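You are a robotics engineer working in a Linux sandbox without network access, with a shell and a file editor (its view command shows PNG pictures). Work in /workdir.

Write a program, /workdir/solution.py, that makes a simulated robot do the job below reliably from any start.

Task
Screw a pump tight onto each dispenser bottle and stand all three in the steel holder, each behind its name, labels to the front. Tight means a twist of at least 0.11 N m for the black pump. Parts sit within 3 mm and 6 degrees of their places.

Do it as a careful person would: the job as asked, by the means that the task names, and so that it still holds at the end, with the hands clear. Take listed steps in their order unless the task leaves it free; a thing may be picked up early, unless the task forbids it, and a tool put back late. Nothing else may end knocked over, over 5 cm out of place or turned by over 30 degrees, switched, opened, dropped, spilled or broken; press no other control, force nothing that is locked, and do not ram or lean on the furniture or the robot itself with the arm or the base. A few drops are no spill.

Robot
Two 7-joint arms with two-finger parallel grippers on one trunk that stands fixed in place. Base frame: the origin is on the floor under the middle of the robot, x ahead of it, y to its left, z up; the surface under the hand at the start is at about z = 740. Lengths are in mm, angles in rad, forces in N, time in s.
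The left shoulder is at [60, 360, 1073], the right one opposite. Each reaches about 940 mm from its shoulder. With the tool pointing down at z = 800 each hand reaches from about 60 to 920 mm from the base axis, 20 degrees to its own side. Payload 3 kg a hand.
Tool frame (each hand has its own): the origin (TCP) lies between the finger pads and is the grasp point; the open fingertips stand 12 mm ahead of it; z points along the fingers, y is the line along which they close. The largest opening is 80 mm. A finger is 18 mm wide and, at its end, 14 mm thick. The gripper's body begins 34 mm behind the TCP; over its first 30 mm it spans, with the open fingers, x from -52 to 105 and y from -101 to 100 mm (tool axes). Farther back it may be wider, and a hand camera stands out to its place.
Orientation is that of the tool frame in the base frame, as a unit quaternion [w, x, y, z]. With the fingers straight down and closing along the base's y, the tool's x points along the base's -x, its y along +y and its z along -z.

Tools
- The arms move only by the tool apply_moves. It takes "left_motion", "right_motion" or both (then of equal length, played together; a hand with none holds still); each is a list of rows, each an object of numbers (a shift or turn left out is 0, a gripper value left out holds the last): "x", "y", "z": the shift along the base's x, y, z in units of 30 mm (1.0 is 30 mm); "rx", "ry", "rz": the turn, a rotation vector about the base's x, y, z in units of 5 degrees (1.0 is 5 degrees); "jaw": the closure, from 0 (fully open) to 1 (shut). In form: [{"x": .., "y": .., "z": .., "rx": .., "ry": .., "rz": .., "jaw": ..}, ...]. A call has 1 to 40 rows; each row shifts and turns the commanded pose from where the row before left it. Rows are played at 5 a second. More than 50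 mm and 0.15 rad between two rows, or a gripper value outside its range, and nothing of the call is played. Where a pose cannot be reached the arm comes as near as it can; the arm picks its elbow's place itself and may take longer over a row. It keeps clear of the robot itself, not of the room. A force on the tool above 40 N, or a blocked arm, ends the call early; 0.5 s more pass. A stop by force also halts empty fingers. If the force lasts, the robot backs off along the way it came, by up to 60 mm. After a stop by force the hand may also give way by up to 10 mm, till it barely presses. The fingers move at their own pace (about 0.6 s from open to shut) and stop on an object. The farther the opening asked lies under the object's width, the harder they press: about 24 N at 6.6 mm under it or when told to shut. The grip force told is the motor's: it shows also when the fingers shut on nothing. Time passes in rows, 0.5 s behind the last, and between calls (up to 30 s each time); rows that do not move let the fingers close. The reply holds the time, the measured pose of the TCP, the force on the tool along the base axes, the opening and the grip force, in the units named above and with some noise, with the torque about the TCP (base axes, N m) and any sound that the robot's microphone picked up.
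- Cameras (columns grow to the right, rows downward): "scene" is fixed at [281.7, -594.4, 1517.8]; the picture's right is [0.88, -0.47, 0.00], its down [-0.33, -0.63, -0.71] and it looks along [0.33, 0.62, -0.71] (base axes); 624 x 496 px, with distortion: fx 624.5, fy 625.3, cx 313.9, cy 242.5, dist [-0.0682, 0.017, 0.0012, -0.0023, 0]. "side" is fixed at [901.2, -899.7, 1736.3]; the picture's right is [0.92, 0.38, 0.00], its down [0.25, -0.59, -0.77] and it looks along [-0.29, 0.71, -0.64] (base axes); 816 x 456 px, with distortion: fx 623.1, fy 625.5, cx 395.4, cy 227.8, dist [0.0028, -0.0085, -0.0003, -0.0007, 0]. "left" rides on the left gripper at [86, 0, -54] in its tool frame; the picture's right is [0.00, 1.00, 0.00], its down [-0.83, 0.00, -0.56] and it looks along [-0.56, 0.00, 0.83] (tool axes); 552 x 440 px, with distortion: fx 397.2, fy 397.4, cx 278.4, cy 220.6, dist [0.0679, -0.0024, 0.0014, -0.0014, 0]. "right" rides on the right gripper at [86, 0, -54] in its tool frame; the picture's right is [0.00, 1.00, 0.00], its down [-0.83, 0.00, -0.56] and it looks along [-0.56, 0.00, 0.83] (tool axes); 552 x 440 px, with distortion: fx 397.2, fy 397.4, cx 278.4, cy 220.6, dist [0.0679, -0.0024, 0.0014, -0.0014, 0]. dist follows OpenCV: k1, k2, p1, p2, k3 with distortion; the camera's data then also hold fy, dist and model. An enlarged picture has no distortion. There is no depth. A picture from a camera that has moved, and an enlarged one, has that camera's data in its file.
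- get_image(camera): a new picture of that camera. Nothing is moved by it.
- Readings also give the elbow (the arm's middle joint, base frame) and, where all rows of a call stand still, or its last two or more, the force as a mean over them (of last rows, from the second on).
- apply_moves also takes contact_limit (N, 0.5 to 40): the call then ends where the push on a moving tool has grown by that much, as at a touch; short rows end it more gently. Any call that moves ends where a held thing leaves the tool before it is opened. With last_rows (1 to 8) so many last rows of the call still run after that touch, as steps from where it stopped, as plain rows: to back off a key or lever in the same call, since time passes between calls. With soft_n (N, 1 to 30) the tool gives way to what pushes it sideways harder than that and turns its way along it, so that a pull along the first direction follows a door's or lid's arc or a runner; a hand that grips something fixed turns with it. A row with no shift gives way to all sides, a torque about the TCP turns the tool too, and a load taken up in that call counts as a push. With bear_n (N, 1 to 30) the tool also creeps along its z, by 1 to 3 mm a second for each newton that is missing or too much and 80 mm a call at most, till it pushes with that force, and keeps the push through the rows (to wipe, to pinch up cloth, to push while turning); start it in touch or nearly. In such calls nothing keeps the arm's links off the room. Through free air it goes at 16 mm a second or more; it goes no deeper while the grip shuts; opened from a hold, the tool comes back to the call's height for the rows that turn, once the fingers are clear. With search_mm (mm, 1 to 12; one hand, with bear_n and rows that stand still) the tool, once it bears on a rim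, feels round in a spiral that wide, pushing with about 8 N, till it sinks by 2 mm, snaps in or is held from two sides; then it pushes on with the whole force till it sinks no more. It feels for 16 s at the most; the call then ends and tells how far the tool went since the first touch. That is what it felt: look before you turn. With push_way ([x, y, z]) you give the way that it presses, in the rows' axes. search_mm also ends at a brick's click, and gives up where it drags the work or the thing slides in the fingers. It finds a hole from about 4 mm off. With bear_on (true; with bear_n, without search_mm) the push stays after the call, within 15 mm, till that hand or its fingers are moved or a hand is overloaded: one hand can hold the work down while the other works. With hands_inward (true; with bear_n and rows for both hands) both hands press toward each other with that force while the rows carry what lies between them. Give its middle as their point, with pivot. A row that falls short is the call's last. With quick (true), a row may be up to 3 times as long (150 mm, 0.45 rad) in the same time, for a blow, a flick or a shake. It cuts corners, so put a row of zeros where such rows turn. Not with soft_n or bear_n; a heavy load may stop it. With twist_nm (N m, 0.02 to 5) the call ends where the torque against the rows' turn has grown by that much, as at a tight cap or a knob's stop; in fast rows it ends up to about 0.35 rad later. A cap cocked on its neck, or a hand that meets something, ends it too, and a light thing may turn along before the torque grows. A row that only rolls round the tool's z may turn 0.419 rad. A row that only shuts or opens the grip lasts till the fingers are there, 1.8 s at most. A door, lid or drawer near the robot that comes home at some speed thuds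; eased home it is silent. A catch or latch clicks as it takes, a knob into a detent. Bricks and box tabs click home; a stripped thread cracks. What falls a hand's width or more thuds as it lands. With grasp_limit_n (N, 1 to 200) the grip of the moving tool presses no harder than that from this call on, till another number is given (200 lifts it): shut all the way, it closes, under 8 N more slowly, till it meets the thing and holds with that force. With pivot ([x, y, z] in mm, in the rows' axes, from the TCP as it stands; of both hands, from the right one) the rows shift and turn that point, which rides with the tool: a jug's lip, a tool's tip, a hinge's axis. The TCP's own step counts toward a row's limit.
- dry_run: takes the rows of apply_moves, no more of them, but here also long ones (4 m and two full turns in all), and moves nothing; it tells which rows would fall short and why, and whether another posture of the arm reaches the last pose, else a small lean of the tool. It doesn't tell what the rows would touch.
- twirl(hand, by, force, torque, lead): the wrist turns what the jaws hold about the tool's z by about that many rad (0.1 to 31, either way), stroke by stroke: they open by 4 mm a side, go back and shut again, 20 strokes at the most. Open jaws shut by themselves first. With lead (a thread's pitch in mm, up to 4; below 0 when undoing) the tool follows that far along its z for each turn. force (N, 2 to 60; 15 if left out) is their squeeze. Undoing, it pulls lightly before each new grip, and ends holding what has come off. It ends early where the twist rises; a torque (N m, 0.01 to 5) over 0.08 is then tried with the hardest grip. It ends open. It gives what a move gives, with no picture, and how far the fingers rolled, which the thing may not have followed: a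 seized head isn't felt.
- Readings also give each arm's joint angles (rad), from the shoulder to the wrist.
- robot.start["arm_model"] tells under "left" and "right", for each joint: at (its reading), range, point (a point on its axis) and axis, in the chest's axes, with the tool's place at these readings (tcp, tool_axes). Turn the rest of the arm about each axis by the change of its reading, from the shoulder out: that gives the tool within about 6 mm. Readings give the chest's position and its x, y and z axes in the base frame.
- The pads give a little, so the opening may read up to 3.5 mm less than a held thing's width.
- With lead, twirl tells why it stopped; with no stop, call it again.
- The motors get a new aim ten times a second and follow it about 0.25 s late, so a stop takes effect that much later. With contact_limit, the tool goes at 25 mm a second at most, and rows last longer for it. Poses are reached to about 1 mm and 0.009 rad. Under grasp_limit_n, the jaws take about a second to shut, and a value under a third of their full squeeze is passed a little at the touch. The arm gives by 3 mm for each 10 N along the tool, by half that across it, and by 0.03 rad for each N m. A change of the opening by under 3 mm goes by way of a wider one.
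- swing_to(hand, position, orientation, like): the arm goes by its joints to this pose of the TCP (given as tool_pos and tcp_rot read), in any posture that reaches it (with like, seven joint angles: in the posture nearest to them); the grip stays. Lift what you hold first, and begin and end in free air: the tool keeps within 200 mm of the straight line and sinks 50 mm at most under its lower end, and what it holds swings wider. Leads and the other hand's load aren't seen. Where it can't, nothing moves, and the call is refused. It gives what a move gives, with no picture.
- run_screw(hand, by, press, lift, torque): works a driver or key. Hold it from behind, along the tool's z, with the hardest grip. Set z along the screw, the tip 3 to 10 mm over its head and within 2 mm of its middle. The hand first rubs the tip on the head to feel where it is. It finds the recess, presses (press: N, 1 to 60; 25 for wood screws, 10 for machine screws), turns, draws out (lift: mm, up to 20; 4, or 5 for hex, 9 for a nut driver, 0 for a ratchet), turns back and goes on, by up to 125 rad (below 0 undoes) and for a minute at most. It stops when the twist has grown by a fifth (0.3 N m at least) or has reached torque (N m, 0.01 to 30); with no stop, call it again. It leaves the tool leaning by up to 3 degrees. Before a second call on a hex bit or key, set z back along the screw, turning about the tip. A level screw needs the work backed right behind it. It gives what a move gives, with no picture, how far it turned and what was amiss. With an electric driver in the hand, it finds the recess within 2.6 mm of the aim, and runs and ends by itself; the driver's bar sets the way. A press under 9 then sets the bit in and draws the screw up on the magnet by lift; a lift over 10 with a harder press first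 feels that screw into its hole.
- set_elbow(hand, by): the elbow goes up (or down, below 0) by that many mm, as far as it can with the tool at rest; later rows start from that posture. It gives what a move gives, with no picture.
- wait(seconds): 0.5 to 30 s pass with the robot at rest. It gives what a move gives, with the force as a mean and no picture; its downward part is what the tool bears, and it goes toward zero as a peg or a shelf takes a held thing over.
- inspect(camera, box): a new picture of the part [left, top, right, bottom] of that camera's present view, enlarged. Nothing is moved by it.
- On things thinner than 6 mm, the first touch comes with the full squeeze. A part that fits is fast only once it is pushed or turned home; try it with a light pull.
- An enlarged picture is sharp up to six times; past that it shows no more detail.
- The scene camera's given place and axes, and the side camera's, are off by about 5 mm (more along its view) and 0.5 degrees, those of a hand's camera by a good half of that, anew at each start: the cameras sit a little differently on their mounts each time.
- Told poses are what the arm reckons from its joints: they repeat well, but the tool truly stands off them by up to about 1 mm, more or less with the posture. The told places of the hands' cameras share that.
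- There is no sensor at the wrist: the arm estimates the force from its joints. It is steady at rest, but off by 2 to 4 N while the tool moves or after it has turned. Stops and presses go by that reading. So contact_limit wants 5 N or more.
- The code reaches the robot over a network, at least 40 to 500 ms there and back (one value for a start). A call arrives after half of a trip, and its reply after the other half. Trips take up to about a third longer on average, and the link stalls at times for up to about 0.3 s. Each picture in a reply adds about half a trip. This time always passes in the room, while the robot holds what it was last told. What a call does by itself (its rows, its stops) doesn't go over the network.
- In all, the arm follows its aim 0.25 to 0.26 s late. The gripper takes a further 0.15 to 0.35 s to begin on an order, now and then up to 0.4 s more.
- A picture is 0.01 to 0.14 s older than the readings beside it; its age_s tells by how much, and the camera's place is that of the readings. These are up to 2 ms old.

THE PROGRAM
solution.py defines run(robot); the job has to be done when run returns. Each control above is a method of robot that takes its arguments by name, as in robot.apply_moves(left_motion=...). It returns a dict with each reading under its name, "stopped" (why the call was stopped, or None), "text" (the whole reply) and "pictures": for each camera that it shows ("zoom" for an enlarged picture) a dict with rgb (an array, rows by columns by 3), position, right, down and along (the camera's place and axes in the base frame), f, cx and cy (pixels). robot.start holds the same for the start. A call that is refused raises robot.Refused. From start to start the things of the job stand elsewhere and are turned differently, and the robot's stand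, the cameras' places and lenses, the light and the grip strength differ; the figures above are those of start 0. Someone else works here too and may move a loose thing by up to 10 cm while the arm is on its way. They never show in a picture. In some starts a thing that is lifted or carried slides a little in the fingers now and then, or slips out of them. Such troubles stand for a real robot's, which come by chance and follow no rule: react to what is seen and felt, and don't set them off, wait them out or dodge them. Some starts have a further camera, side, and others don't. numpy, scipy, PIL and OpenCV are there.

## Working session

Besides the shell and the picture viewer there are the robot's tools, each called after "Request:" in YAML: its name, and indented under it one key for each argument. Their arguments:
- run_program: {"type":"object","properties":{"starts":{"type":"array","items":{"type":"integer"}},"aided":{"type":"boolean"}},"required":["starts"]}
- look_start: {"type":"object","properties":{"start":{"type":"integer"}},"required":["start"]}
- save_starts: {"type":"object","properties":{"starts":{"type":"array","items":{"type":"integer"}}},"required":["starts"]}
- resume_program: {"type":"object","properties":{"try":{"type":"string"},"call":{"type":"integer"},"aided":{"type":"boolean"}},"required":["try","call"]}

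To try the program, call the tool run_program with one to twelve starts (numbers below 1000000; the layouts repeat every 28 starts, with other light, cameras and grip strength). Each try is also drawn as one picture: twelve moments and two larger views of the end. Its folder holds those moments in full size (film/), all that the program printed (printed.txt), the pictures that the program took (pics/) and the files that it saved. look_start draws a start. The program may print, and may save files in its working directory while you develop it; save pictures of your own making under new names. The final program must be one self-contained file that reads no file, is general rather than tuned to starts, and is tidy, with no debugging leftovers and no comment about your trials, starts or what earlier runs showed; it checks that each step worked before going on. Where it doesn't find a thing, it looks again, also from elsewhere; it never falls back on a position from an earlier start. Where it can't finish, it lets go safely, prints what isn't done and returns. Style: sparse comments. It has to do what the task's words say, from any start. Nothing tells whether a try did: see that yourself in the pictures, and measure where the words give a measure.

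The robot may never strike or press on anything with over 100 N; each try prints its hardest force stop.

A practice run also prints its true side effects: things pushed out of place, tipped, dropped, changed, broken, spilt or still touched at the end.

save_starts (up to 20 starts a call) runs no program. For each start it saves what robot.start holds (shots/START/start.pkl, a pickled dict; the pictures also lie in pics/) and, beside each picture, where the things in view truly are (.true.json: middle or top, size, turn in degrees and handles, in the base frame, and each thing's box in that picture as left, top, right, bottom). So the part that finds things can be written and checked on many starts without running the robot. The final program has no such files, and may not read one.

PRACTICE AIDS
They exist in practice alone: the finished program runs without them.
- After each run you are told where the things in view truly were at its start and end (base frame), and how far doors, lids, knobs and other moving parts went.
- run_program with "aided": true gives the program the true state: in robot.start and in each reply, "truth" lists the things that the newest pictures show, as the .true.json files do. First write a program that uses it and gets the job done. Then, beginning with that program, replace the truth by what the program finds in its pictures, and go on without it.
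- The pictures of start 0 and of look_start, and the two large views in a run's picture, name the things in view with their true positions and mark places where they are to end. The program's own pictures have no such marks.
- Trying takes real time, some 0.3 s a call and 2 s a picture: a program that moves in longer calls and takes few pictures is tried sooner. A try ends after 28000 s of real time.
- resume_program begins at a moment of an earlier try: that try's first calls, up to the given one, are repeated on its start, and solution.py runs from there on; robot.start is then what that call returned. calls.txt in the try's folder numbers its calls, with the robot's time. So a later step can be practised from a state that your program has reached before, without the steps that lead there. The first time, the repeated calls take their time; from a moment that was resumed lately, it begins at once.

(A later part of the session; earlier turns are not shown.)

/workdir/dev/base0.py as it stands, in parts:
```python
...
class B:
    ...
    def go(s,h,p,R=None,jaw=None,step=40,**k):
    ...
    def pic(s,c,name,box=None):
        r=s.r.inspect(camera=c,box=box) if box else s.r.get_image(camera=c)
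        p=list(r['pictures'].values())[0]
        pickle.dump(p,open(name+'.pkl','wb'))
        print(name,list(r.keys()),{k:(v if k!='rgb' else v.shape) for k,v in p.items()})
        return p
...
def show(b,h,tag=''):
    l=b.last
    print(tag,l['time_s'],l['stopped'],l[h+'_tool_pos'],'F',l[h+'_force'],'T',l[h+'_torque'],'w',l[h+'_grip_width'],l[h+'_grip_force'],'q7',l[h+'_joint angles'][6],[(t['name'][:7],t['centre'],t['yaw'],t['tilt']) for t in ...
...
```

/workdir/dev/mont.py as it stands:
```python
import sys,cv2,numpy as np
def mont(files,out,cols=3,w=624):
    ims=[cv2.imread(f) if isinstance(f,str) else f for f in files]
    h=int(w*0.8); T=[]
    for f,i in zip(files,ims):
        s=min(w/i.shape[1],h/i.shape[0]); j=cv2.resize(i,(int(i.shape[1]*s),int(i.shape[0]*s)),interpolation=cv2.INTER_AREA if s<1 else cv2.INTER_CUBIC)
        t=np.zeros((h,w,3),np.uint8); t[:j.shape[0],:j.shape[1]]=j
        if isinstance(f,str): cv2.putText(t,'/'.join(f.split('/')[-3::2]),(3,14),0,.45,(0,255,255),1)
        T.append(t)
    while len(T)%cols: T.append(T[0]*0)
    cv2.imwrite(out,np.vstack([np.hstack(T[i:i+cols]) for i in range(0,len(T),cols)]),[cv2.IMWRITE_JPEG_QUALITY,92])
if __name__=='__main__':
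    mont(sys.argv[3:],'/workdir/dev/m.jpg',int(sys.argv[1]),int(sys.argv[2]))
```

```bash
cd /workdir/runs/005_start20; grep -v "'pictures'\]" printed.txt | cut -c1-300 | head -42; python3 ../../dev/mont.py 3 552 pics/*_right.png  
```

```text
left go [ 450  600 1100] err [ 0.2 -0.7  0.7] 0.0 None [] 3.9 [-0.1, 1.3, 0.0] [-0.22, 0.13, -0.05] 80.0 [-0.063, -0.326, -0.449, 2.307, -0.154, 1.134, -0.426]
right go [ 558. -151.  960.] err [-0.1  0.3  0.1] 0.07 None [] 5.6 [0.5, 0.8, 1.6] [-0.11, -0.01, -0.02] 56.1 [0.239, 0.122, 0.159, 2.225, -0.026, 0.796, 0.332]
right go [ 558. -151.  890.] err [ 0.4 -0.8 -0.2] 0.22 None [] 7.9 [-0.1, 0.8, 0.0] [-0.11, -0.16, -0.02] 56.1 [0.246, 0.255, 0.148, 2.258, -0.061, 0.63, 0.354]
right go [ 558. -151.  890.] err [-0.4  0.4  0.1] 0.23 None [] 9.6 [0.3, 0.4, -0.6] [-0.03, -0.09, 0.05] 30.4 [0.246, 0.255, 0.15, 2.26, -0.061, 0.628, 0.351]
grip 9.6 None [557.6, -150.6, 890.1] F [0.3, 0.4, -0.6] T [-0.03, -0.09, 0.05] w 30.4 28.0 q7 0.351 [('black p', [547.0, -152.0, 835.0], -85.0, 0)] []
right go [ 558. -151. 1040.] err [-0.8 -0.9 -0.2] 0.28 None [] 12.4 [1.2, 1.0, -0.9] [-0.11, 0.03, 0.12] 30.4 [0.234, 0.009, 0.162, 2.142, -0.002, 0.995, 0.307]
lift 12.4 None [557.2, -151.9, 1039.8] F [1.2, 1.0, -0.9] T [-0.11, 0.03, 0.12] w 30.4 27.1 q7 0.307 [('black p', [546.0, -153.0, 984.0], -85.0, 0)] []
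right go [ 466.  237. 1040.] err [-0.2  0.1 -0.3] 0.58 None [] 17.0 [0.7, -0.8, -1.8] [0.06, 0.16, -0.04] 30.2 [0.609, 0.642, 0.517, 1.304, -0.314, 1.272, -1.061]
over 17.0 None [465.8, 237.1, 1039.7] F [0.7, -0.8, -1.8] T [0.06, 0.16, -0.04] w 30.2 27.7 q7 -1.061 [('shampoo', [466.0, 237.0, 816.0], 167.0, 0), ('black p', [472.0, 229.0, 983.0], 35.0, 0)] []
right go [466. 237. 925.] err [-0.1  0.5  0.7] 0.53 None [] 19.8 [1.1, -0.2, -0.7] [0.05, 0.2, -0.03] 30.2 [0.613, 0.749, 0.48, 1.429, -0.367, 1.052, -1.042]
in 19.8 None [465.9, 237.5, 925.7] F [1.1, -0.2, -0.7] T [0.05, 0.2, -0.03] w 30.2 27.9 q7 -1.042 [('shampoo', [466.0, 237.0, 816.0], 167.0, 0), ('black p', [472.0, 230.0, 869.0], 36.0, 0)] []
right go [466. 237. 880.] err [ 0.2  0.8 27.9] 0.53 stopped in row 6 (right hand): the force on the tool changed by as much as was asked; the commanded pose now lies on the row's line, as far along as the tool got [] 22.2 [0.4, 1.6, -0.9] [-0.12, -0.01, -0.02] 30.2 [0.618, 0.771, 0.471, 1.435, -0.37
touch 22.2 stopped in row 6 (right hand): the force on the tool changed by as much as was asked; the commanded pose now lies on the row's line, as far along as the tool got [466.2, 237.8, 907.9] F [0.4, 1.6, -0.9] T [-0.12, -0.01, -0.02] w 30.2 27.7 q7 -1.037 [('shampoo', [466.0, 237.0, 816.0], 167.
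time_s: 22.2
left_tool_pos: [450.4, 599.3, 1100.4]
left_tcp_rot: [0.0, 0.001, 1.0, 0.0]
left_force: [0.8, -0.7, -0.1]
left_torque: [0.08, 0.19, 0.01]
left_grip_width: 80.0
left_grip_force: 0.1
left_joint angles: [-0.063, -0.325, -0.449, 2.307, -0.154, 1.134, -0.426]
left_elbow: [26.9, 394.0, 1396.1]
right_tool_pos: [466.2, 237.8, 907.9]
right_tcp_rot: [-0.002, 0.893, -0.45, -0.001]
right_force: [0.4, 1.6, -0.9]
right_torque: [-0.12, -0.01, -0.02]
right_grip_width: 30.2
right_grip_force: 27.7
right_joint angles: [0.618, 0.771, 0.471, 1.435, -0.377, 1.023, -1.037]
right_elbow: [261.0, -171.1, 1248.0]
right joints allow a turn about the tool's z of: [3.491, -2.793]
chest position: [-0.2, 0.1, 1073.0]
chest axes: [[1.0, 0.0, 0.0], [0.0, 1.0, 0.0], [0.0, 0.0, 1.0]]
stopped in row 6 (right hand): the force on the tool changed by as much as was asked; the commanded pose now lies on the row's line, as far along as the tool got
turn0 23.5 None [466.7, 237.9, 907.9] F [0.5, 0.6, 8.3] T [-0.13, -0.28, 0.06] w 30.2 27.7 q7 -0.71 [('shampoo', [465.0, 237.0, 816.0], 167.0, 0), ('black p', [470.0, 228.0, 852.0], 16.0, 0)] []
turn1 24.7 None [467.0, 238.0, 908.1] F [-0.3, -2.0, 7.7] T [0.12, -0.13, 0.05] w 30.2 27.5 q7 -0.387 [('shampoo', [466.0, 237.0, 816.0], 167.0, 0), ('black p', [467.0, 228.0, 852.0], -4.0, 0)] []
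turn2 25.9 None [465.7, 239.0, 907.4] F [0.6, 2.0, 7.8] T [0.07, 0.11, 0.05] w 30.2 28.3 q7 -0.065 [('shampoo', [464.0, 239.0, 816.0], 158.0, 0), ('black p', [462.0, 230.0, 851.0], -24.0, 0)] []
turn3 27.2 None [465.7, 238.5, 907.4] F [-1.5, 1.1, 9.1] T [0.11, 0.01, 0.03] w 30.2 28.0 q7 0.264 [('shampoo', [464.0, 240.0, 816.0], 157.0, 0), ('black p', [459.0, 231.0, 852.0], -44.0, 0)] []
turn4 28.6 None [465.5, 238.8, 907.4] F [-1.3, 2.4, 6.9] T [0.1, -0.19, -0.06] w 30.2 27.4 q7 0.586 [('shampoo', [465.0, 241.0, 816.0], 154.0, 0), ('black p', [457.0, 234.0, 851.0], -64.0, 0)] []
turn5 29.8 None [465.8, 238.9, 907.5] F [-3.4, 0.9, 8.3] T [0.01, -0.26, 0.18] w 30.2 28.2 q7 0.909 [('shampoo', [465.0, 241.0, 816.0], 153.0, 0), ('black p', [456.0, 238.0, 852.0], -84.0, 1)] []
turn6 31.0 None [465.6, 239.1, 907.4] F [-1.4, 2.8, 8.0] T [-0.09, -0.33, -0.06] w 30.2 27.7 q7 1.234 [('shampoo', [465.0, 241.0, 816.0], 152.0, 0), ('black p', [456.0, 242.0, 851.0], -104.0, 1)] []
turn7 32.1 None [465.2, 238.7, 907.5] F [-1.7, 2.2, 5.9] T [0.01, -0.43, 0.08] w 30.2 28.3 q7 1.555 [('shampoo', [466.0, 241.0, 816.0], 152.0, 0), ('black p', [457.0, 244.0, 852.0], -124.0, 1)] []
```

View /workdir/dev/m.jpg

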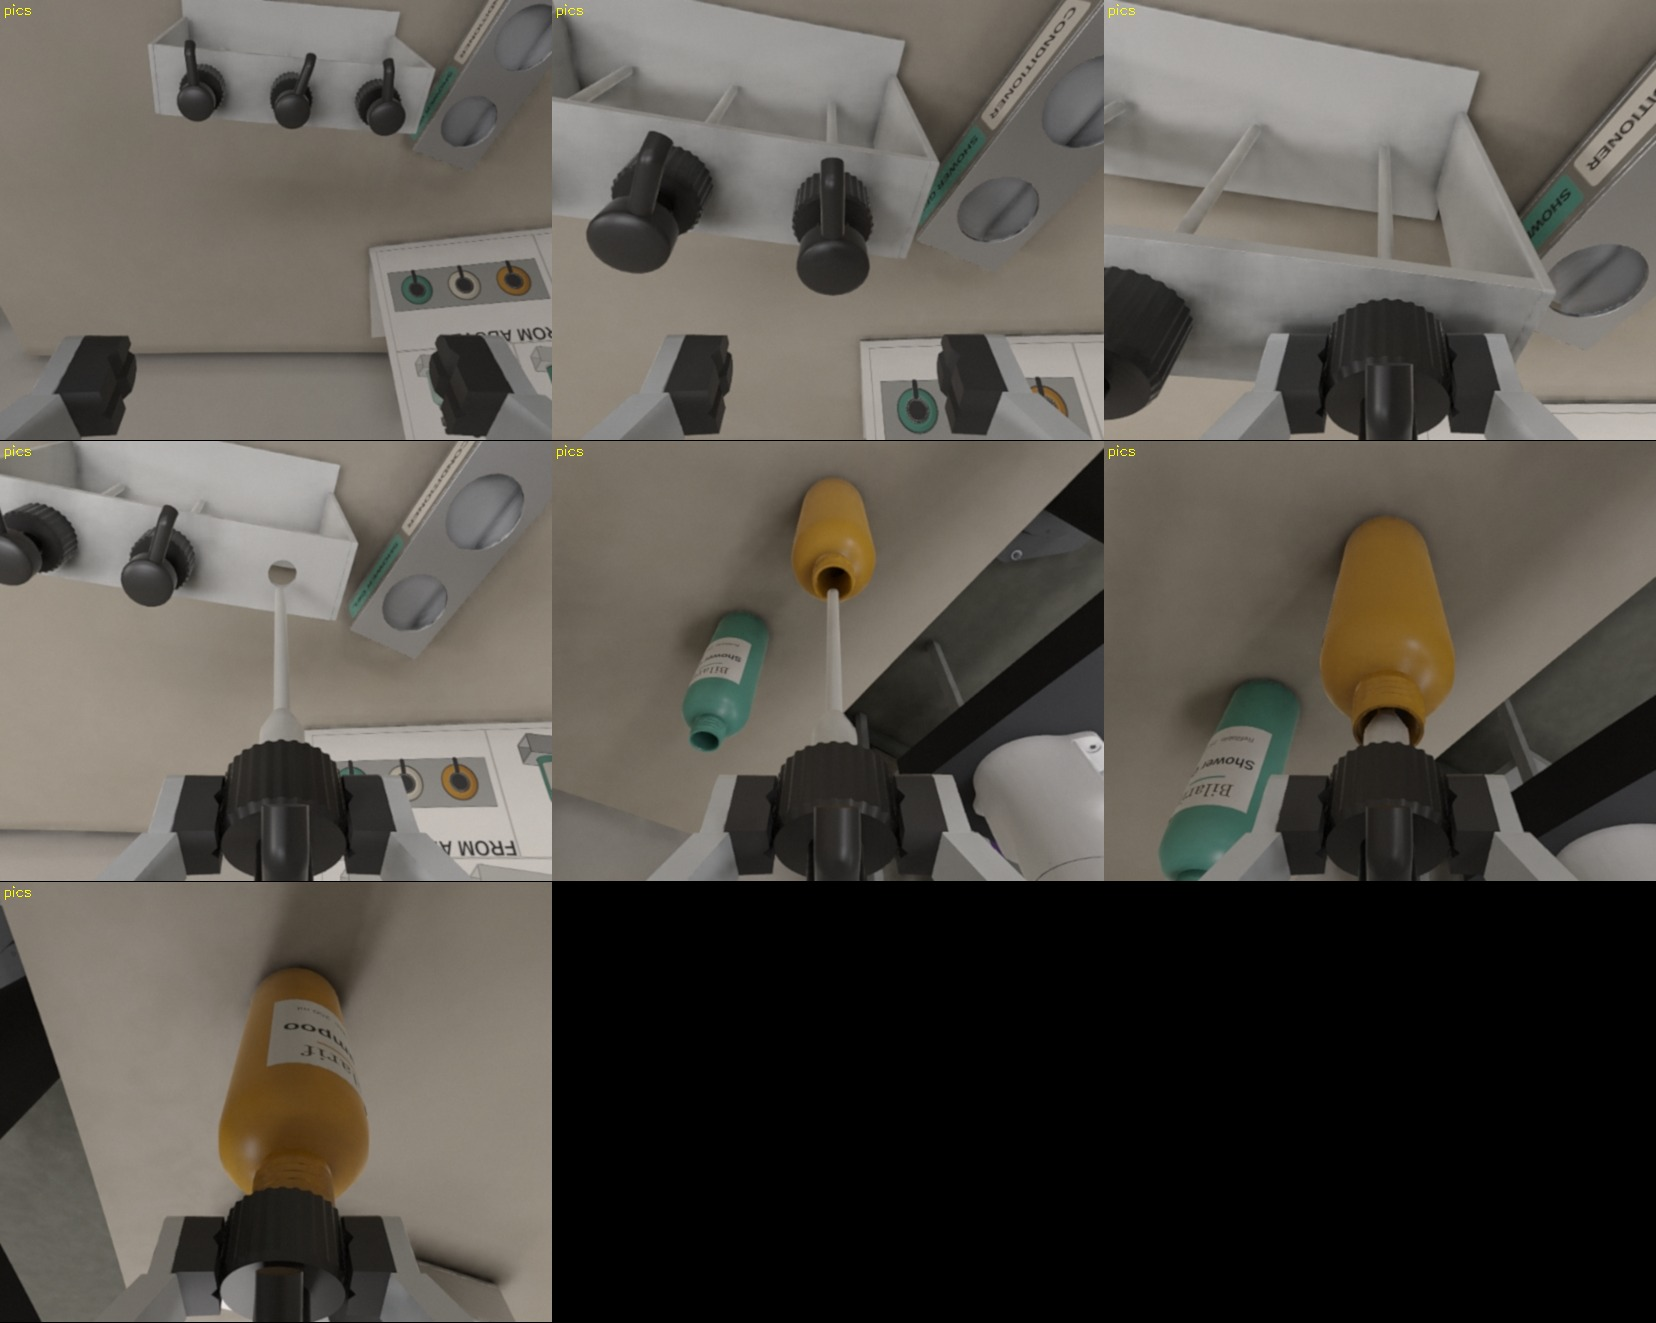

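```bash
cd /workdir; head -14 runs/005_start20/calls.txt; sed -i 's/^        print(name,list(r.keys.*$//' dev/base0.py
cat dev/base0.py > solution.py; cat >> solution.py <<'E'
def run(robot):
    b=B(robot); h='right'
    show(b,h,'start')
    b.last=robot.apply_moves(right_motion=[{}]*2,bear_n=8,search_mm=4); show(b,h,'search')
    b.pic(h,'f')
    for i in range(8):
        b.last=robot.apply_moves(right_motion=[{'rz':-2.}]*2,bear_n=8); show(b,h,f'turn{i}')
    b.pic(h,'f')
E
```

```text
1 3.9 s apply_moves
2 5.6 s apply_moves
3 5.9 s get_image
4 7.9 s apply_moves
5 9.6 s apply_moves
6 9.9 s get_image
7 12.4 s apply_moves
8 12.7 s get_image
9 17.0 s apply_moves
10 17.3 s get_image
11 19.8 s apply_moves
12 20.1 s get_image
13 22.2 s apply_moves
14 23.5 s apply_moves
```

Request:
resume_program:
  try: "runs/005_start20"
  call: 13
  aided: true

```text
start 20: the program ran to its end; ended at 50 s after 11 calls; force stops 0; side effects: pd pump0 is still touched; picture: runs/006_start20/film.png
truly, at the start (base frame, mm): steel bottle holder middle [535.0, -2.0, 762.0], turned -21.0 degrees; shampoo dispenser bottle middle [466.0, 237.0, 816.0], turned 167.0 degrees; conditioner dispenser bottle middle [694.0, 399.0, 816.0], turned 52.0 degrees; shower gel dispenser bottle middle [471.0, 389.0, 816.0], turned 55.0 degrees; black pump middle [547.0, -152.0, 834.0], turned -85.0 degrees; black pump middle [542.0, -212.0, 834.0], turned -110.0 degrees; black pump middle [536.0, -281.0, 834.0], turned -90.0 degrees; white draining rack middle [552.0, -216.0, 807.0], turned -95.0 degrees; leaflet middle [870.0, 121.0, 873.0], turned -82.0 degrees
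truly, at the end (base frame, mm): steel bottle holder middle [535.0, -2.0, 762.0], turned -21.0 degrees; shampoo dispenser bottle middle [469.0, 238.0, 816.0], turned 156.0 degrees; conditioner dispenser bottle middle [694.0, 399.0, 816.0], turned 52.0 degrees; shower gel dispenser bottle middle [471.0, 389.0, 816.0], turned 55.0 degrees; black pump middle [460.0, 244.0, 842.0], turned -124.0 degrees; black pump middle [541.0, -214.0, 834.0], turned -110.0 degrees; black pump middle [536.0, -281.0, 834.0], turned -90.0 degrees; leaflet middle [870.0, 121.0, 873.0], turned -82.0 degrees
start 22.2 stopped in row 6 (right hand): the force on the tool changed by as much as was asked; the commanded pose now lies on the row's line, as far along as the tool got [466.0, 237.8, 907.7] F [0.4, 1.6, -0.9] T [-0.12, -0.01, -0.02] w 30.2 27.8 q7 -1.037 [('shampoo', [466.0, 237.0, 816.0], 167.0, 0), ('black p', [472.0, 230.0, 852.0], 36.0, 0)] ["stopped in row 6 (right hand): the force on the tool changed by as much as was asked; the commanded pose now lies on the row's line, as far along as the tool got"]
search 39.5 None [466.7, 238.1, 907.4] F [-1.7, -1.1, 8.1] T [-0.03, -0.18, -0.07] w 30.2 27.2 q7 -1.042 [('shampoo', [466.0, 237.0, 816.0], 167.0, 0), ('black p', [473.0, 230.0, 852.0], 37.0, 1)] ['the right tool went since the first touch: [0.5, 0.4, -0.1]']
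turn0 41.2 None [466.5, 237.6, 901.7] F [-0.5, 0.6, -1.4] T [-0.08, -0.17, 0.01] w 30.2 27.7 q7 -0.705 [('shampoo', [466.0, 237.0, 816.0], 167.0, 0), ('black p', [469.0, 227.0, 846.0], 16.0, 1)] []
turn1 42.6 None [467.1, 237.8, 898.7] F [-0.9, -0.8, 7.3] T [-0.23, 0.04, 0.08] w 30.2 27.5 q7 -0.386 [('shampoo', [467.0, 238.0, 816.0], 164.0, 1), ('black p', [466.0, 227.0, 843.0], -4.0, 0)] []
turn2 43.8 None [466.5, 238.0, 898.5] F [-2.0, 0.1, 7.2] T [-0.17, -0.07, 0.01] w 30.2 28.2 q7 -0.054 [('shampoo', [467.0, 239.0, 816.0], 162.0, 0), ('black p', [462.0, 229.0, 842.0], -24.0, 0)] []
turn3 45.0 None [467.3, 238.7, 898.4] F [-0.4, 2.3, 5.9] T [0.09, -0.24, -0.06] w 30.2 27.6 q7 0.269 [('shampoo', [468.0, 239.0, 816.0], 158.0, 0), ('black p', [461.0, 231.0, 842.0], -44.0, 0)] []
turn4 46.1 None [467.3, 238.7, 898.2] F [-1.2, 2.7, 8.3] T [-0.08, -0.22, -0.01] w 30.2 28.1 q7 0.588 [('shampoo', [468.0, 239.0, 816.0], 158.0, 0), ('black p', [459.0, 234.0, 842.0], -64.0, 0)] []
turn5 47.4 None [467.3, 239.0, 898.0] F [-1.4, 2.9, 7.3] T [-0.12, -0.34, 0.12] w 30.2 28.0 q7 0.913 [('shampoo', [469.0, 239.0, 816.0], 157.0, 0), ('black p', [458.0, 238.0, 842.0], -84.0, 0)] []
turn6 48.6 None [467.6, 239.1, 897.9] F [-1.5, 4.1, 7.0] T [-0.04, -0.32, 0.02] w 30.2 28.1 q7 1.232 [('shampoo', [469.0, 239.0, 816.0], 157.0, 0), ('black p', [458.0, 241.0, 842.0], -104.0, 0)] []
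turn7 49.8 None [467.2, 238.5, 897.8] F [-0.3, 4.5, 9.0] T [-0.21, -0.32, 0.06] w 30.2 27.7 q7 1.559 [('shampoo', [469.0, 238.0, 816.0], 156.0, 1), ('black p', [460.0, 244.0, 842.0], -124.0, 1)] []
```

```bash
cd /workdir; tail -3 runs/006_start20/calls.txt
cat dev/base0.py > solution.py; cat >> solution.py <<'E'
def run(robot):
    b=B(robot); h='right'
    show(b,h,'start')
    def mv(rows,tag,**k):
        b.last=robot.apply_moves(right_motion=rows,**k); show(b,h,tag)
    for k in range(5):
        mv([{'jaw':0.3}],'open')
        mv([{'z':.75}]*2+[{'rz':4.}]*9+[{'z':-.5}]*3,'back')
        mv([{'jaw':1}],'shut')
        for i in range(4):
            mv([{'rz':-3.}]*3,f'turn{k}{i}',bear_n=8 if k<3 else 16)
    b.pic(h,'f')
E
```

```text
22 48.6 s apply_moves
23 49.8 s apply_moves
24 50.0 s get_image
```

Request:
resume_program:
  try: "runs/006_start20"
  call: 23
  aided: true

```text
start 20: the program ran to its end; ended at 113 s after 36 calls; force stops 1, the hardest at 40 N; side effects: none; picture: runs/007_start20/film.png
truly, at the start (base frame, mm): steel bottle holder middle [535.0, -2.0, 762.0], turned -21.0 degrees; shampoo dispenser bottle middle [466.0, 237.0, 816.0], turned 167.0 degrees; conditioner dispenser bottle middle [694.0, 399.0, 816.0], turned 52.0 degrees; shower gel dispenser bottle middle [471.0, 389.0, 816.0], turned 55.0 degrees; black pump middle [547.0, -152.0, 834.0], turned -85.0 degrees; black pump middle [542.0, -212.0, 834.0], turned -110.0 degrees; black pump middle [536.0, -281.0, 834.0], turned -90.0 degrees; white draining rack middle [552.0, -216.0, 807.0], turned -95.0 degrees; leaflet middle [870.0, 121.0, 873.0], turned -82.0 degrees
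truly, at the end (base frame, mm): steel bottle holder middle [535.0, -2.0, 762.0], turned -21.0 degrees; shampoo dispenser bottle middle [429.0, 342.0, 766.0], turned -171.0 degrees; conditioner dispenser bottle middle [694.0, 399.0, 816.0], turned 52.0 degrees; shower gel dispenser bottle middle [477.0, 392.0, 816.0], turned 54.0 degrees; black pump middle [437.0, 368.0, 765.0], turned -157.0 degrees; black pump middle [541.0, -214.0, 834.0], turned -110.0 degrees; black pump middle [536.0, -281.0, 834.0], turned -90.0 degrees; leaflet middle [870.0, 121.0, 873.0], turned -82.0 degrees
back 80.1 None [466.5, 237.8, 852.4] F [-0.4, 0.8, -1.8] T [-0.03, -0.15, 0.03] w 55.9 0.1 q7 -1.356 [] []
shut 82.1 None [466.7, 237.2, 852.0] F [-0.2, 0.9, -1.9] T [-0.11, -0.13, -0.02] w 0.0 22.0 q7 -1.356 [] []
turn20 83.4 None [467.2, 237.2, 840.0] F [0.1, 1.9, 0.1] T [-0.13, -0.26, 0.09] w 0.0 21.8 q7 -0.628 [] []
turn21 84.8 None [467.0, 236.6, 830.4] F [-0.2, 2.6, 1.0] T [-0.17, -0.25, 0.07] w 0.0 21.9 q7 0.084 [] []
turn22 86.2 None [466.0, 237.2, 821.6] F [-0.4, 1.8, 1.2] T [-0.08, -0.25, 0.11] w 0.0 21.9 q7 0.796 [] []
turn23 87.6 None [467.5, 236.5, 813.9] F [-0.6, 0.3, 1.7] T [0.09, -0.24, 0.19] w 0.0 22.3 q7 1.501 [] []
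open 89.0 None [467.2, 237.0, 813.0] F [-0.8, 0.7, 2.5] T [-0.03, -0.22, 0.08] w 55.4 0.0 q7 1.497 [] []
back 92.6 None [467.1, 237.3, 813.8] F [-0.5, -0.2, 0.2] T [0.13, -0.13, 0.08] w 55.4 0.1 q7 -1.353 [] []
shut 94.2 None [466.8, 237.3, 813.6] F [-0.4, -0.3, -0.5] T [0.08, -0.17, 0.02] w 0.0 21.7 q7 -1.351 [] []
turn30 95.5 None [470.0, 237.8, 804.5] F [1.3, -3.4, 13.5] T [-0.07, -0.12, 0.03] w 0.0 21.5 q7 -0.623 [] []
turn31 96.9 None [468.2, 240.0, 803.9] F [-0.5, 2.4, 15.6] T [-0.09, -0.23, -0.09] w 0.0 21.8 q7 0.084 [] []
turn32 98.4 None [469.4, 237.9, 804.0] F [-0.8, -1.9, 16.1] T [-0.19, -0.22, 0.07] w 0.0 21.8 q7 0.787 [] []
turn33 99.8 None [469.4, 238.7, 803.7] F [1.3, -1.0, 15.1] T [-0.19, -0.41, 0.04] w 0.0 22.5 q7 1.496 [] []
open 101.9 None [469.3, 238.9, 804.0] F [-0.9, 1.8, 2.7] T [-0.19, -0.29, 0.23] w 55.6 0.0 q7 1.499 [] []
back 105.4 None [467.1, 237.0, 794.3] F [-0.1, 2.4, -0.3] T [-0.18, -0.12, 0.02] w 55.9 0.1 q7 -1.351 [] []
shut 107.0 None [466.9, 236.7, 794.6] F [-1.2, 1.1, -1.7] T [-0.04, -0.33, 0.04] w 0.0 22.6 q7 -1.351 [] []
turn40 108.4 None [466.7, 236.7, 776.0] F [1.1, 0.3, 1.3] T [0.0, -0.11, 0.12] w 0.0 22.9 q7 -0.632 [] []
turn41 109.8 None [467.0, 237.2, 764.0] F [1.7, 0.0, 2.7] T [0.03, -0.08, 0.06] w 0.0 21.9 q7 0.075 [] []
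turn42 111.2 None [467.5, 238.1, 756.3] F [0.3, 0.0, 8.6] T [0.32, -0.2, 0.06] w 0.0 21.6 q7 0.771 [] []
turn43 112.6 stopped in row 3 (right hand): the force on the tool passed its limit at 40 N (the readings are from after the stop); the commanded pose is now the measured one [467.8, 238.2, 752.5] F [-0.7, 0.6, 0.8] T [-0.14, -0.34, 0.09] w 13.9 0.1 q7 1.061 [] ['stops so far: 1, the hardest at 40 N', 'stopped in row 3 (right hand): the force on the tool passed its limit at 40 N (the readings are from after the stop); the commanded pose is now the measured one']
```

```bash
cd /workdir; head -14 runs/007_start20/printed.txt | cut -c1-330
```

```text
start 49.8 None [467.2, 238.5, 897.7] F [-0.3, 4.5, 9.0] T [-0.21, -0.32, 0.06] w 30.2 27.8 q7 1.559 [('shampoo', [469.0, 238.0, 816.0], 156.0, 1), ('black p', [460.0, 244.0, 842.0], -124.0, 1)] []
open 51.6 None [467.4, 238.5, 897.7] F [0.0, 2.4, 2.6] T [-0.27, -0.28, 0.07] w 56.3 0.1 q7 1.56 [('shampoo', [469.0, 239.0, 816.0], 156.0, 0), ('black p', [460.0, 245.0, 841.0], -124.0, 0)] []
back 55.1 None [466.6, 237.6, 893.7] F [-0.9, -0.5, -0.5] T [0.11, -0.24, 0.07] w 56.3 0.0 q7 -1.363 [('shampoo', [469.0, 239.0, 816.0], 156.0, 0), ('black p', [460.0, 245.0, 841.0], -124.0, 0)] []
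shut 56.7 None [466.8, 237.6, 893.6] F [-1.0, 0.3, -1.1] T [0.06, -0.18, 0.03] w 30.7 27.9 q7 -1.363 [('shampoo', [468.0, 238.0, 816.0], 156.0, 1), ('black p', [459.0, 244.0, 842.0], -124.0, 1)] []
turn00 58.1 None [467.4, 237.9, 893.1] F [-0.7, 1.1, 7.5] T [-0.1, 0.17, -0.05] w 30.7 28.3 q7 -0.639 [('shampoo', [469.0, 238.0, 816.0], 154.0, 1), ('black p', [467.0, 248.0, 841.0], -169.0, 1)] []
turn01 59.5 None [468.3, 238.2, 892.7] F [0.4, 0.7, 8.1] T [0.14, -0.34, 0.02] w 30.7 28.1 q7 0.089 [('shampoo', [469.0, 237.0, 816.0], 152.0, 1), ('black p', [475.0, 246.0, 841.0], 145.0, 1)] []
turn02 60.9 None [468.3, 237.3, 892.1] F [0.2, -0.1, 6.4] T [0.0, -0.34, 0.11] w 30.7 27.9 q7 0.817 [('shampoo', [468.0, 237.0, 816.0], 149.0, 1), ('black p', [479.0, 239.0, 841.0], 100.0, 1)] []
turn03 62.3 None [468.5, 237.1, 891.7] F [-0.7, -0.6, 9.9] T [-0.01, -0.32, 0.02] w 30.7 27.7 q7 1.538 [('shampoo', [468.0, 237.0, 816.0], 145.0, 0), ('black p', [477.0, 231.0, 840.0], 56.0, 0)] []
open 63.9 None [468.2, 237.0, 891.7] F [-0.5, 1.3, 2.5] T [-0.12, -0.31, 0.03] w 55.6 0.1 q7 1.538 [('shampoo', [467.0, 236.0, 816.0], 145.0, 0), ('black p', [476.0, 230.0, 840.0], 56.0, 0)] []
back 67.5 None [467.3, 237.7, 887.2] F [-0.1, -1.4, -0.3] T [0.2, -0.23, -0.08] w 55.6 0.0 q7 -1.367 [] ['heard: thud']
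shut 69.1 None [467.1, 237.6, 886.9] F [0.1, -1.3, -0.4] T [0.22, -0.13, -0.1] w 0.0 22.4 q7 -1.367 [] []
turn10 70.5 None [467.1, 236.9, 876.3] F [-1.0, 1.3, -0.6] T [-0.13, -0.23, 0.05] w 0.0 22.3 q7 -0.637 [] []
turn11 72.0 None [467.2, 237.3, 865.3] F [-0.8, 1.1, 1.3] T [-0.11, -0.43, 0.04] w 0.0 21.5 q7 0.084 [] []
turn12 73.3 None [467.9, 236.9, 859.7] F [0.5, 0.6, 0.2] T [-0.08, -0.14, 0.08] w 0.0 21.8 q7 0.808 [] []
```

View /workdir/runs/007_start20/film.png

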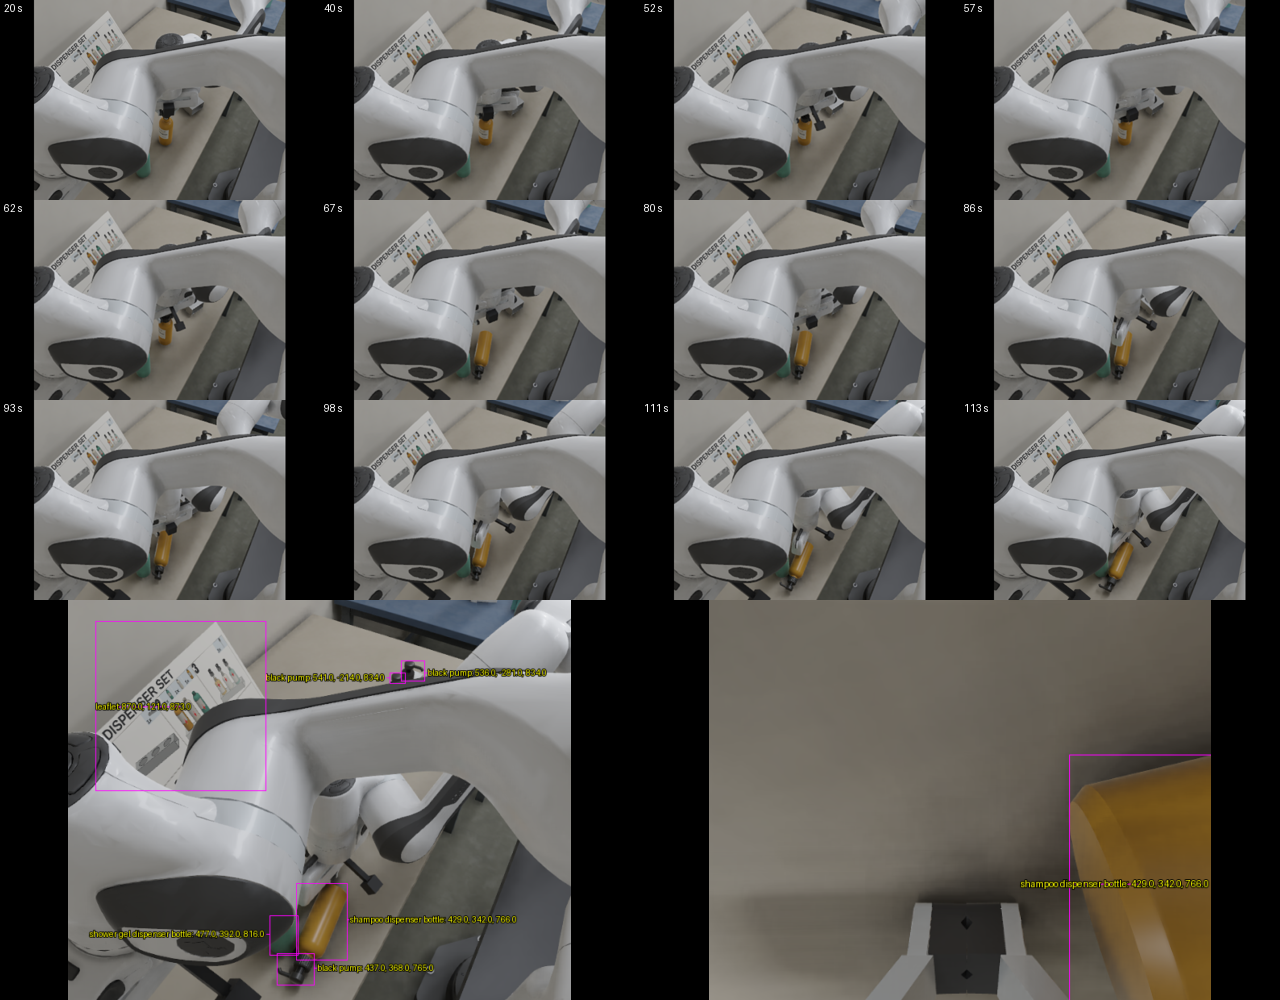

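```bash
cd /workdir; 
cat dev/base0.py > solution.py; cat >> solution.py <<'E'
def run(robot):
    b=B(robot); h='right'
    def mv(rows,tag,**k):
        b.last=robot.apply_moves(right_motion=rows,**k); 
        if tag: show(b,h,tag)
    for k in range(4):
        mv([{'jaw':0.3}],'')
        mv([{'z':1}]*2+[{'rz':4.}]*9,'')
        b.go(h,[467.5,237.5,896-k*1.5],step=20)
        mv([{'jaw':1}],'')
        for i in range(4):
            mv([{'rz':-3.}]*3,f'turn{k}{i}',bear_n=8 if k<3 else 16)
            if b.last['stopped']: return
    b.pic(h,'f')
E
```

```text
(no output)
```

Request:
resume_program:
  try: "runs/007_start20"
  call: 30
  aided: true

```text
start 20: the program ran to its end; ended at 118 s after 33 calls; force stops 0; side effects: pd pump0 is still touched; picture: runs/008_start20/film.png
truly, at the start (base frame, mm): steel bottle holder middle [535.0, -2.0, 762.0], turned -21.0 degrees; shampoo dispenser bottle middle [466.0, 237.0, 816.0], turned 167.0 degrees; conditioner dispenser bottle middle [694.0, 399.0, 816.0], turned 52.0 degrees; shower gel dispenser bottle middle [471.0, 389.0, 816.0], turned 55.0 degrees; black pump middle [547.0, -152.0, 834.0], turned -85.0 degrees; black pump middle [542.0, -212.0, 834.0], turned -110.0 degrees; black pump middle [536.0, -281.0, 834.0], turned -90.0 degrees; white draining rack middle [552.0, -216.0, 807.0], turned -95.0 degrees; leaflet middle [870.0, 121.0, 873.0], turned -82.0 degrees
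truly, at the end (base frame, mm): steel bottle holder middle [535.0, -2.0, 762.0], turned -21.0 degrees; shampoo dispenser bottle middle [470.0, 238.0, 816.0], turned -144.0 degrees; conditioner dispenser bottle middle [694.0, 399.0, 816.0], turned 52.0 degrees; shower gel dispenser bottle middle [471.0, 389.0, 816.0], turned 55.0 degrees; black pump middle [479.0, 232.0, 837.0], turned 57.0 degrees; black pump middle [541.0, -214.0, 834.0], turned -110.0 degrees; black pump middle [536.0, -281.0, 834.0], turned -90.0 degrees; leaflet middle [870.0, 121.0, 873.0], turned -82.0 degrees
rn11 87.3 None [467.9, 237.9, 893.6] F [-1.1, 0.3, 7.4] T [0.1, 0.06, 0.11] w 30.4 28.0 q7 0.066 [('shampoo', [468.0, 238.0, 816.0], 139.0, 0), ('black p', [475.0, 247.0, 838.0], 145.0, 0)] []
turn12 88.7 None [468.2, 238.0, 893.2] F [-1.7, 0.7, 8.7] T [-0.09, -0.32, -0.01] w 30.4 27.2 q7 0.792 [('shampoo', [469.0, 238.0, 816.0], 138.0, 0), ('black p', [480.0, 240.0, 838.0], 100.0, 0)] []
turn13 90.1 None [468.4, 238.0, 892.7] F [-0.8, 0.7, 10.3] T [-0.25, -0.52, 0.02] w 30.4 27.5 q7 1.52 [('shampoo', [469.0, 238.0, 816.0], 138.0, 0), ('black p', [478.0, 231.0, 837.0], 55.0, 0)] []
right go [467.5 237.5 893. ] err [-0.2 -0.2  0.4] 0.33 None [] 96.4 [1.0, 1.5, -1.4] [-0.09, -0.04, 0.05] 56.5 [0.653, 0.785, 0.422, 1.431, -0.353, 1.004, -1.393]
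turn20 99.6 None [468.5, 238.6, 892.4] F [1.4, -0.2, 8.2] T [-0.05, -0.08, 0.12] w 30.4 27.9 q7 -0.667 [('shampoo', [469.0, 237.0, 816.0], 136.0, 0), ('black p', [471.0, 226.0, 837.0], 10.0, 0)] []
turn21 101.0 None [467.1, 238.2, 891.9] F [-0.9, 2.0, 9.3] T [-0.06, -0.08, 0.14] w 30.4 27.7 q7 0.061 [('shampoo', [467.0, 237.0, 816.0], 114.0, 0), ('black p', [461.0, 228.0, 837.0], -34.0, 0)] []
turn22 102.5 None [467.4, 237.4, 892.1] F [0.9, 2.0, 9.2] T [-0.1, -0.27, 0.16] w 30.4 28.2 q7 0.792 [('shampoo', [467.0, 237.0, 816.0], 71.0, 0), ('black p', [456.0, 235.0, 837.0], -80.0, 0)] []
turn23 103.9 None [467.2, 237.9, 892.0] F [-1.5, 1.7, 6.7] T [-0.2, -0.38, 0.1] w 30.4 27.5 q7 1.52 [('shampoo', [467.0, 238.0, 816.0], 27.0, 0), ('black p', [458.0, 244.0, 837.0], -125.0, 0)] []
right go [467.5 237.5 891.5] err [-0.3 -0.6  0.9] 0.5 None [] 110.5 [0.2, 0.3, 0.2] [0.03, -0.17, -0.01] 56.5 [0.66, 0.78, 0.41, 1.44, -0.342, 0.991, -1.4]
turn30 113.7 None [468.3, 239.3, 891.6] F [-1.9, 0.6, 15.5] T [-0.16, -0.17, 0.12] w 30.4 27.7 q7 -0.668 [('shampoo', [468.0, 240.0, 816.0], -11.0, 0), ('black p', [466.0, 251.0, 836.0], -169.0, 0)] []
turn31 115.1 None [468.5, 238.7, 890.7] F [-1.2, 1.5, 15.9] T [-0.17, -0.28, 0.13] w 30.4 27.6 q7 0.056 [('shampoo', [470.0, 239.0, 816.0], -55.0, 0), ('black p', [476.0, 248.0, 836.0], 147.0, 0)] []
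turn32 116.5 None [468.9, 239.0, 890.6] F [0.7, -0.3, 17.3] T [-0.18, -0.46, 0.17] w 30.4 27.6 q7 0.784 [('shampoo', [471.0, 239.0, 816.0], -100.0, 0), ('black p', [481.0, 241.0, 836.0], 102.0, 0)] []
turn33 117.9 None [468.9, 239.1, 890.6] F [-0.9, 0.6, 16.2] T [-0.39, -0.34, 0.18] w 30.4 27.9 q7 1.504 [('shampoo', [470.0, 238.0, 816.0], -144.0, 0), ('black p', [480.0, 232.0, 836.0], 57.0, 0)] []
```

```bash
cd /workdir; 
cat dev/base0.py > solution.py; cat >> solution.py <<'E'
def run(robot):
    import sys
    so=sys.stdout; sys.stdout=open('log.txt','w')
    b=B(robot); h='right'
    def mv(rows,tag,**k):
        b.last=robot.apply_moves(right_motion=rows,**k); 
        if tag: show(b,h,tag)
    mv([{'rz':-4.}]*4,'pre')
    b.pic(h,'in',[170,170,390,346])
    for d in [(0,0),(.7,0),(0,.7),(-.7,0),(0,-.7),(1,1),(-1,1),(-1,-1),(1,-1)]:
        b.go(h,[466+d[0],237+d[1],911])
        mv([{'z':-.08}]*7,'peck',contact_limit=5)
        if b.last['right_tool_pos'][2]<903: break
    mv([{'z':.15}]*2,'lift?')
    mv([{'z':-.08}]*7,'peck',contact_limit=5)
    for i in range(2): mv([{'rz':-3.}]*3,f'turn{i}',bear_n=8)
    for k in range(5):
        z=b.last['right_tool_pos'][2]
        mv([{'jaw':0.3}],'')
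        mv([{'z':1}]*2+[{'rz':4.}]*9,'')
        b.go(h,[466.5,237.5,z],step=20)
        mv([{'jaw':1}],'')
        for i in range(4):
            mv([{'rz':-3.}]*3+[{}]*4,f'turn{k}{i}',bear_n=8 if k<4 else [12,16,22,30][i])
            if b.last['stopped']: return
    for i in range(4):
        b.last=robot.wait(seconds=1); show(b,h,'wait')
    mv([{'z':.3}]*3,'lift')
    for i in range(4):
        b.last=robot.wait(seconds=1); show(b,h,'wait')
    for i in range(3): mv([{'rz':3.}]*3+[{}]*4,f'air ccw')
    for i in range(3): mv([{'rz':-3.}]*3+[{}]*4,f'air cw')
    b.pic(h,'f')
    sys.stdout.close(); sys.stdout=so
E
```

```text
(no output)
```

Request:
resume_program:
  try: "runs/005_start20"
  call: 11
  aided: true

```text
start 20: the program ran to its end; ended at 144 s after 64 calls; force stops 0; side effects: pd pump0 is still touched; picture: runs/009_start20/film.png
truly, at the start (base frame, mm): steel bottle holder middle [535.0, -2.0, 762.0], turned -21.0 degrees; shampoo dispenser bottle middle [466.0, 237.0, 816.0], turned 167.0 degrees; conditioner dispenser bottle middle [694.0, 399.0, 816.0], turned 52.0 degrees; shower gel dispenser bottle middle [471.0, 389.0, 816.0], turned 55.0 degrees; black pump middle [547.0, -152.0, 834.0], turned -85.0 degrees; black pump middle [542.0, -212.0, 834.0], turned -110.0 degrees; black pump middle [536.0, -281.0, 834.0], turned -90.0 degrees; white draining rack middle [552.0, -216.0, 807.0], turned -95.0 degrees; leaflet middle [870.0, 121.0, 873.0], turned -82.0 degrees
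truly, at the end (base frame, mm): steel bottle holder middle [535.0, -2.0, 762.0], turned -21.0 degrees; shampoo dispenser bottle middle [466.0, 237.0, 825.0], turned -104.0 degrees; conditioner dispenser bottle middle [694.0, 399.0, 816.0], turned 52.0 degrees; shower gel dispenser bottle middle [471.0, 389.0, 816.0], turned 55.0 degrees; black pump middle [475.0, 231.0, 846.0], turned 51.0 degrees; black pump middle [541.0, -214.0, 834.0], turned -110.0 degrees; black pump middle [536.0, -281.0, 834.0], turned -90.0 degrees; leaflet middle [870.0, 121.0, 873.0], turned -82.0 degrees
```

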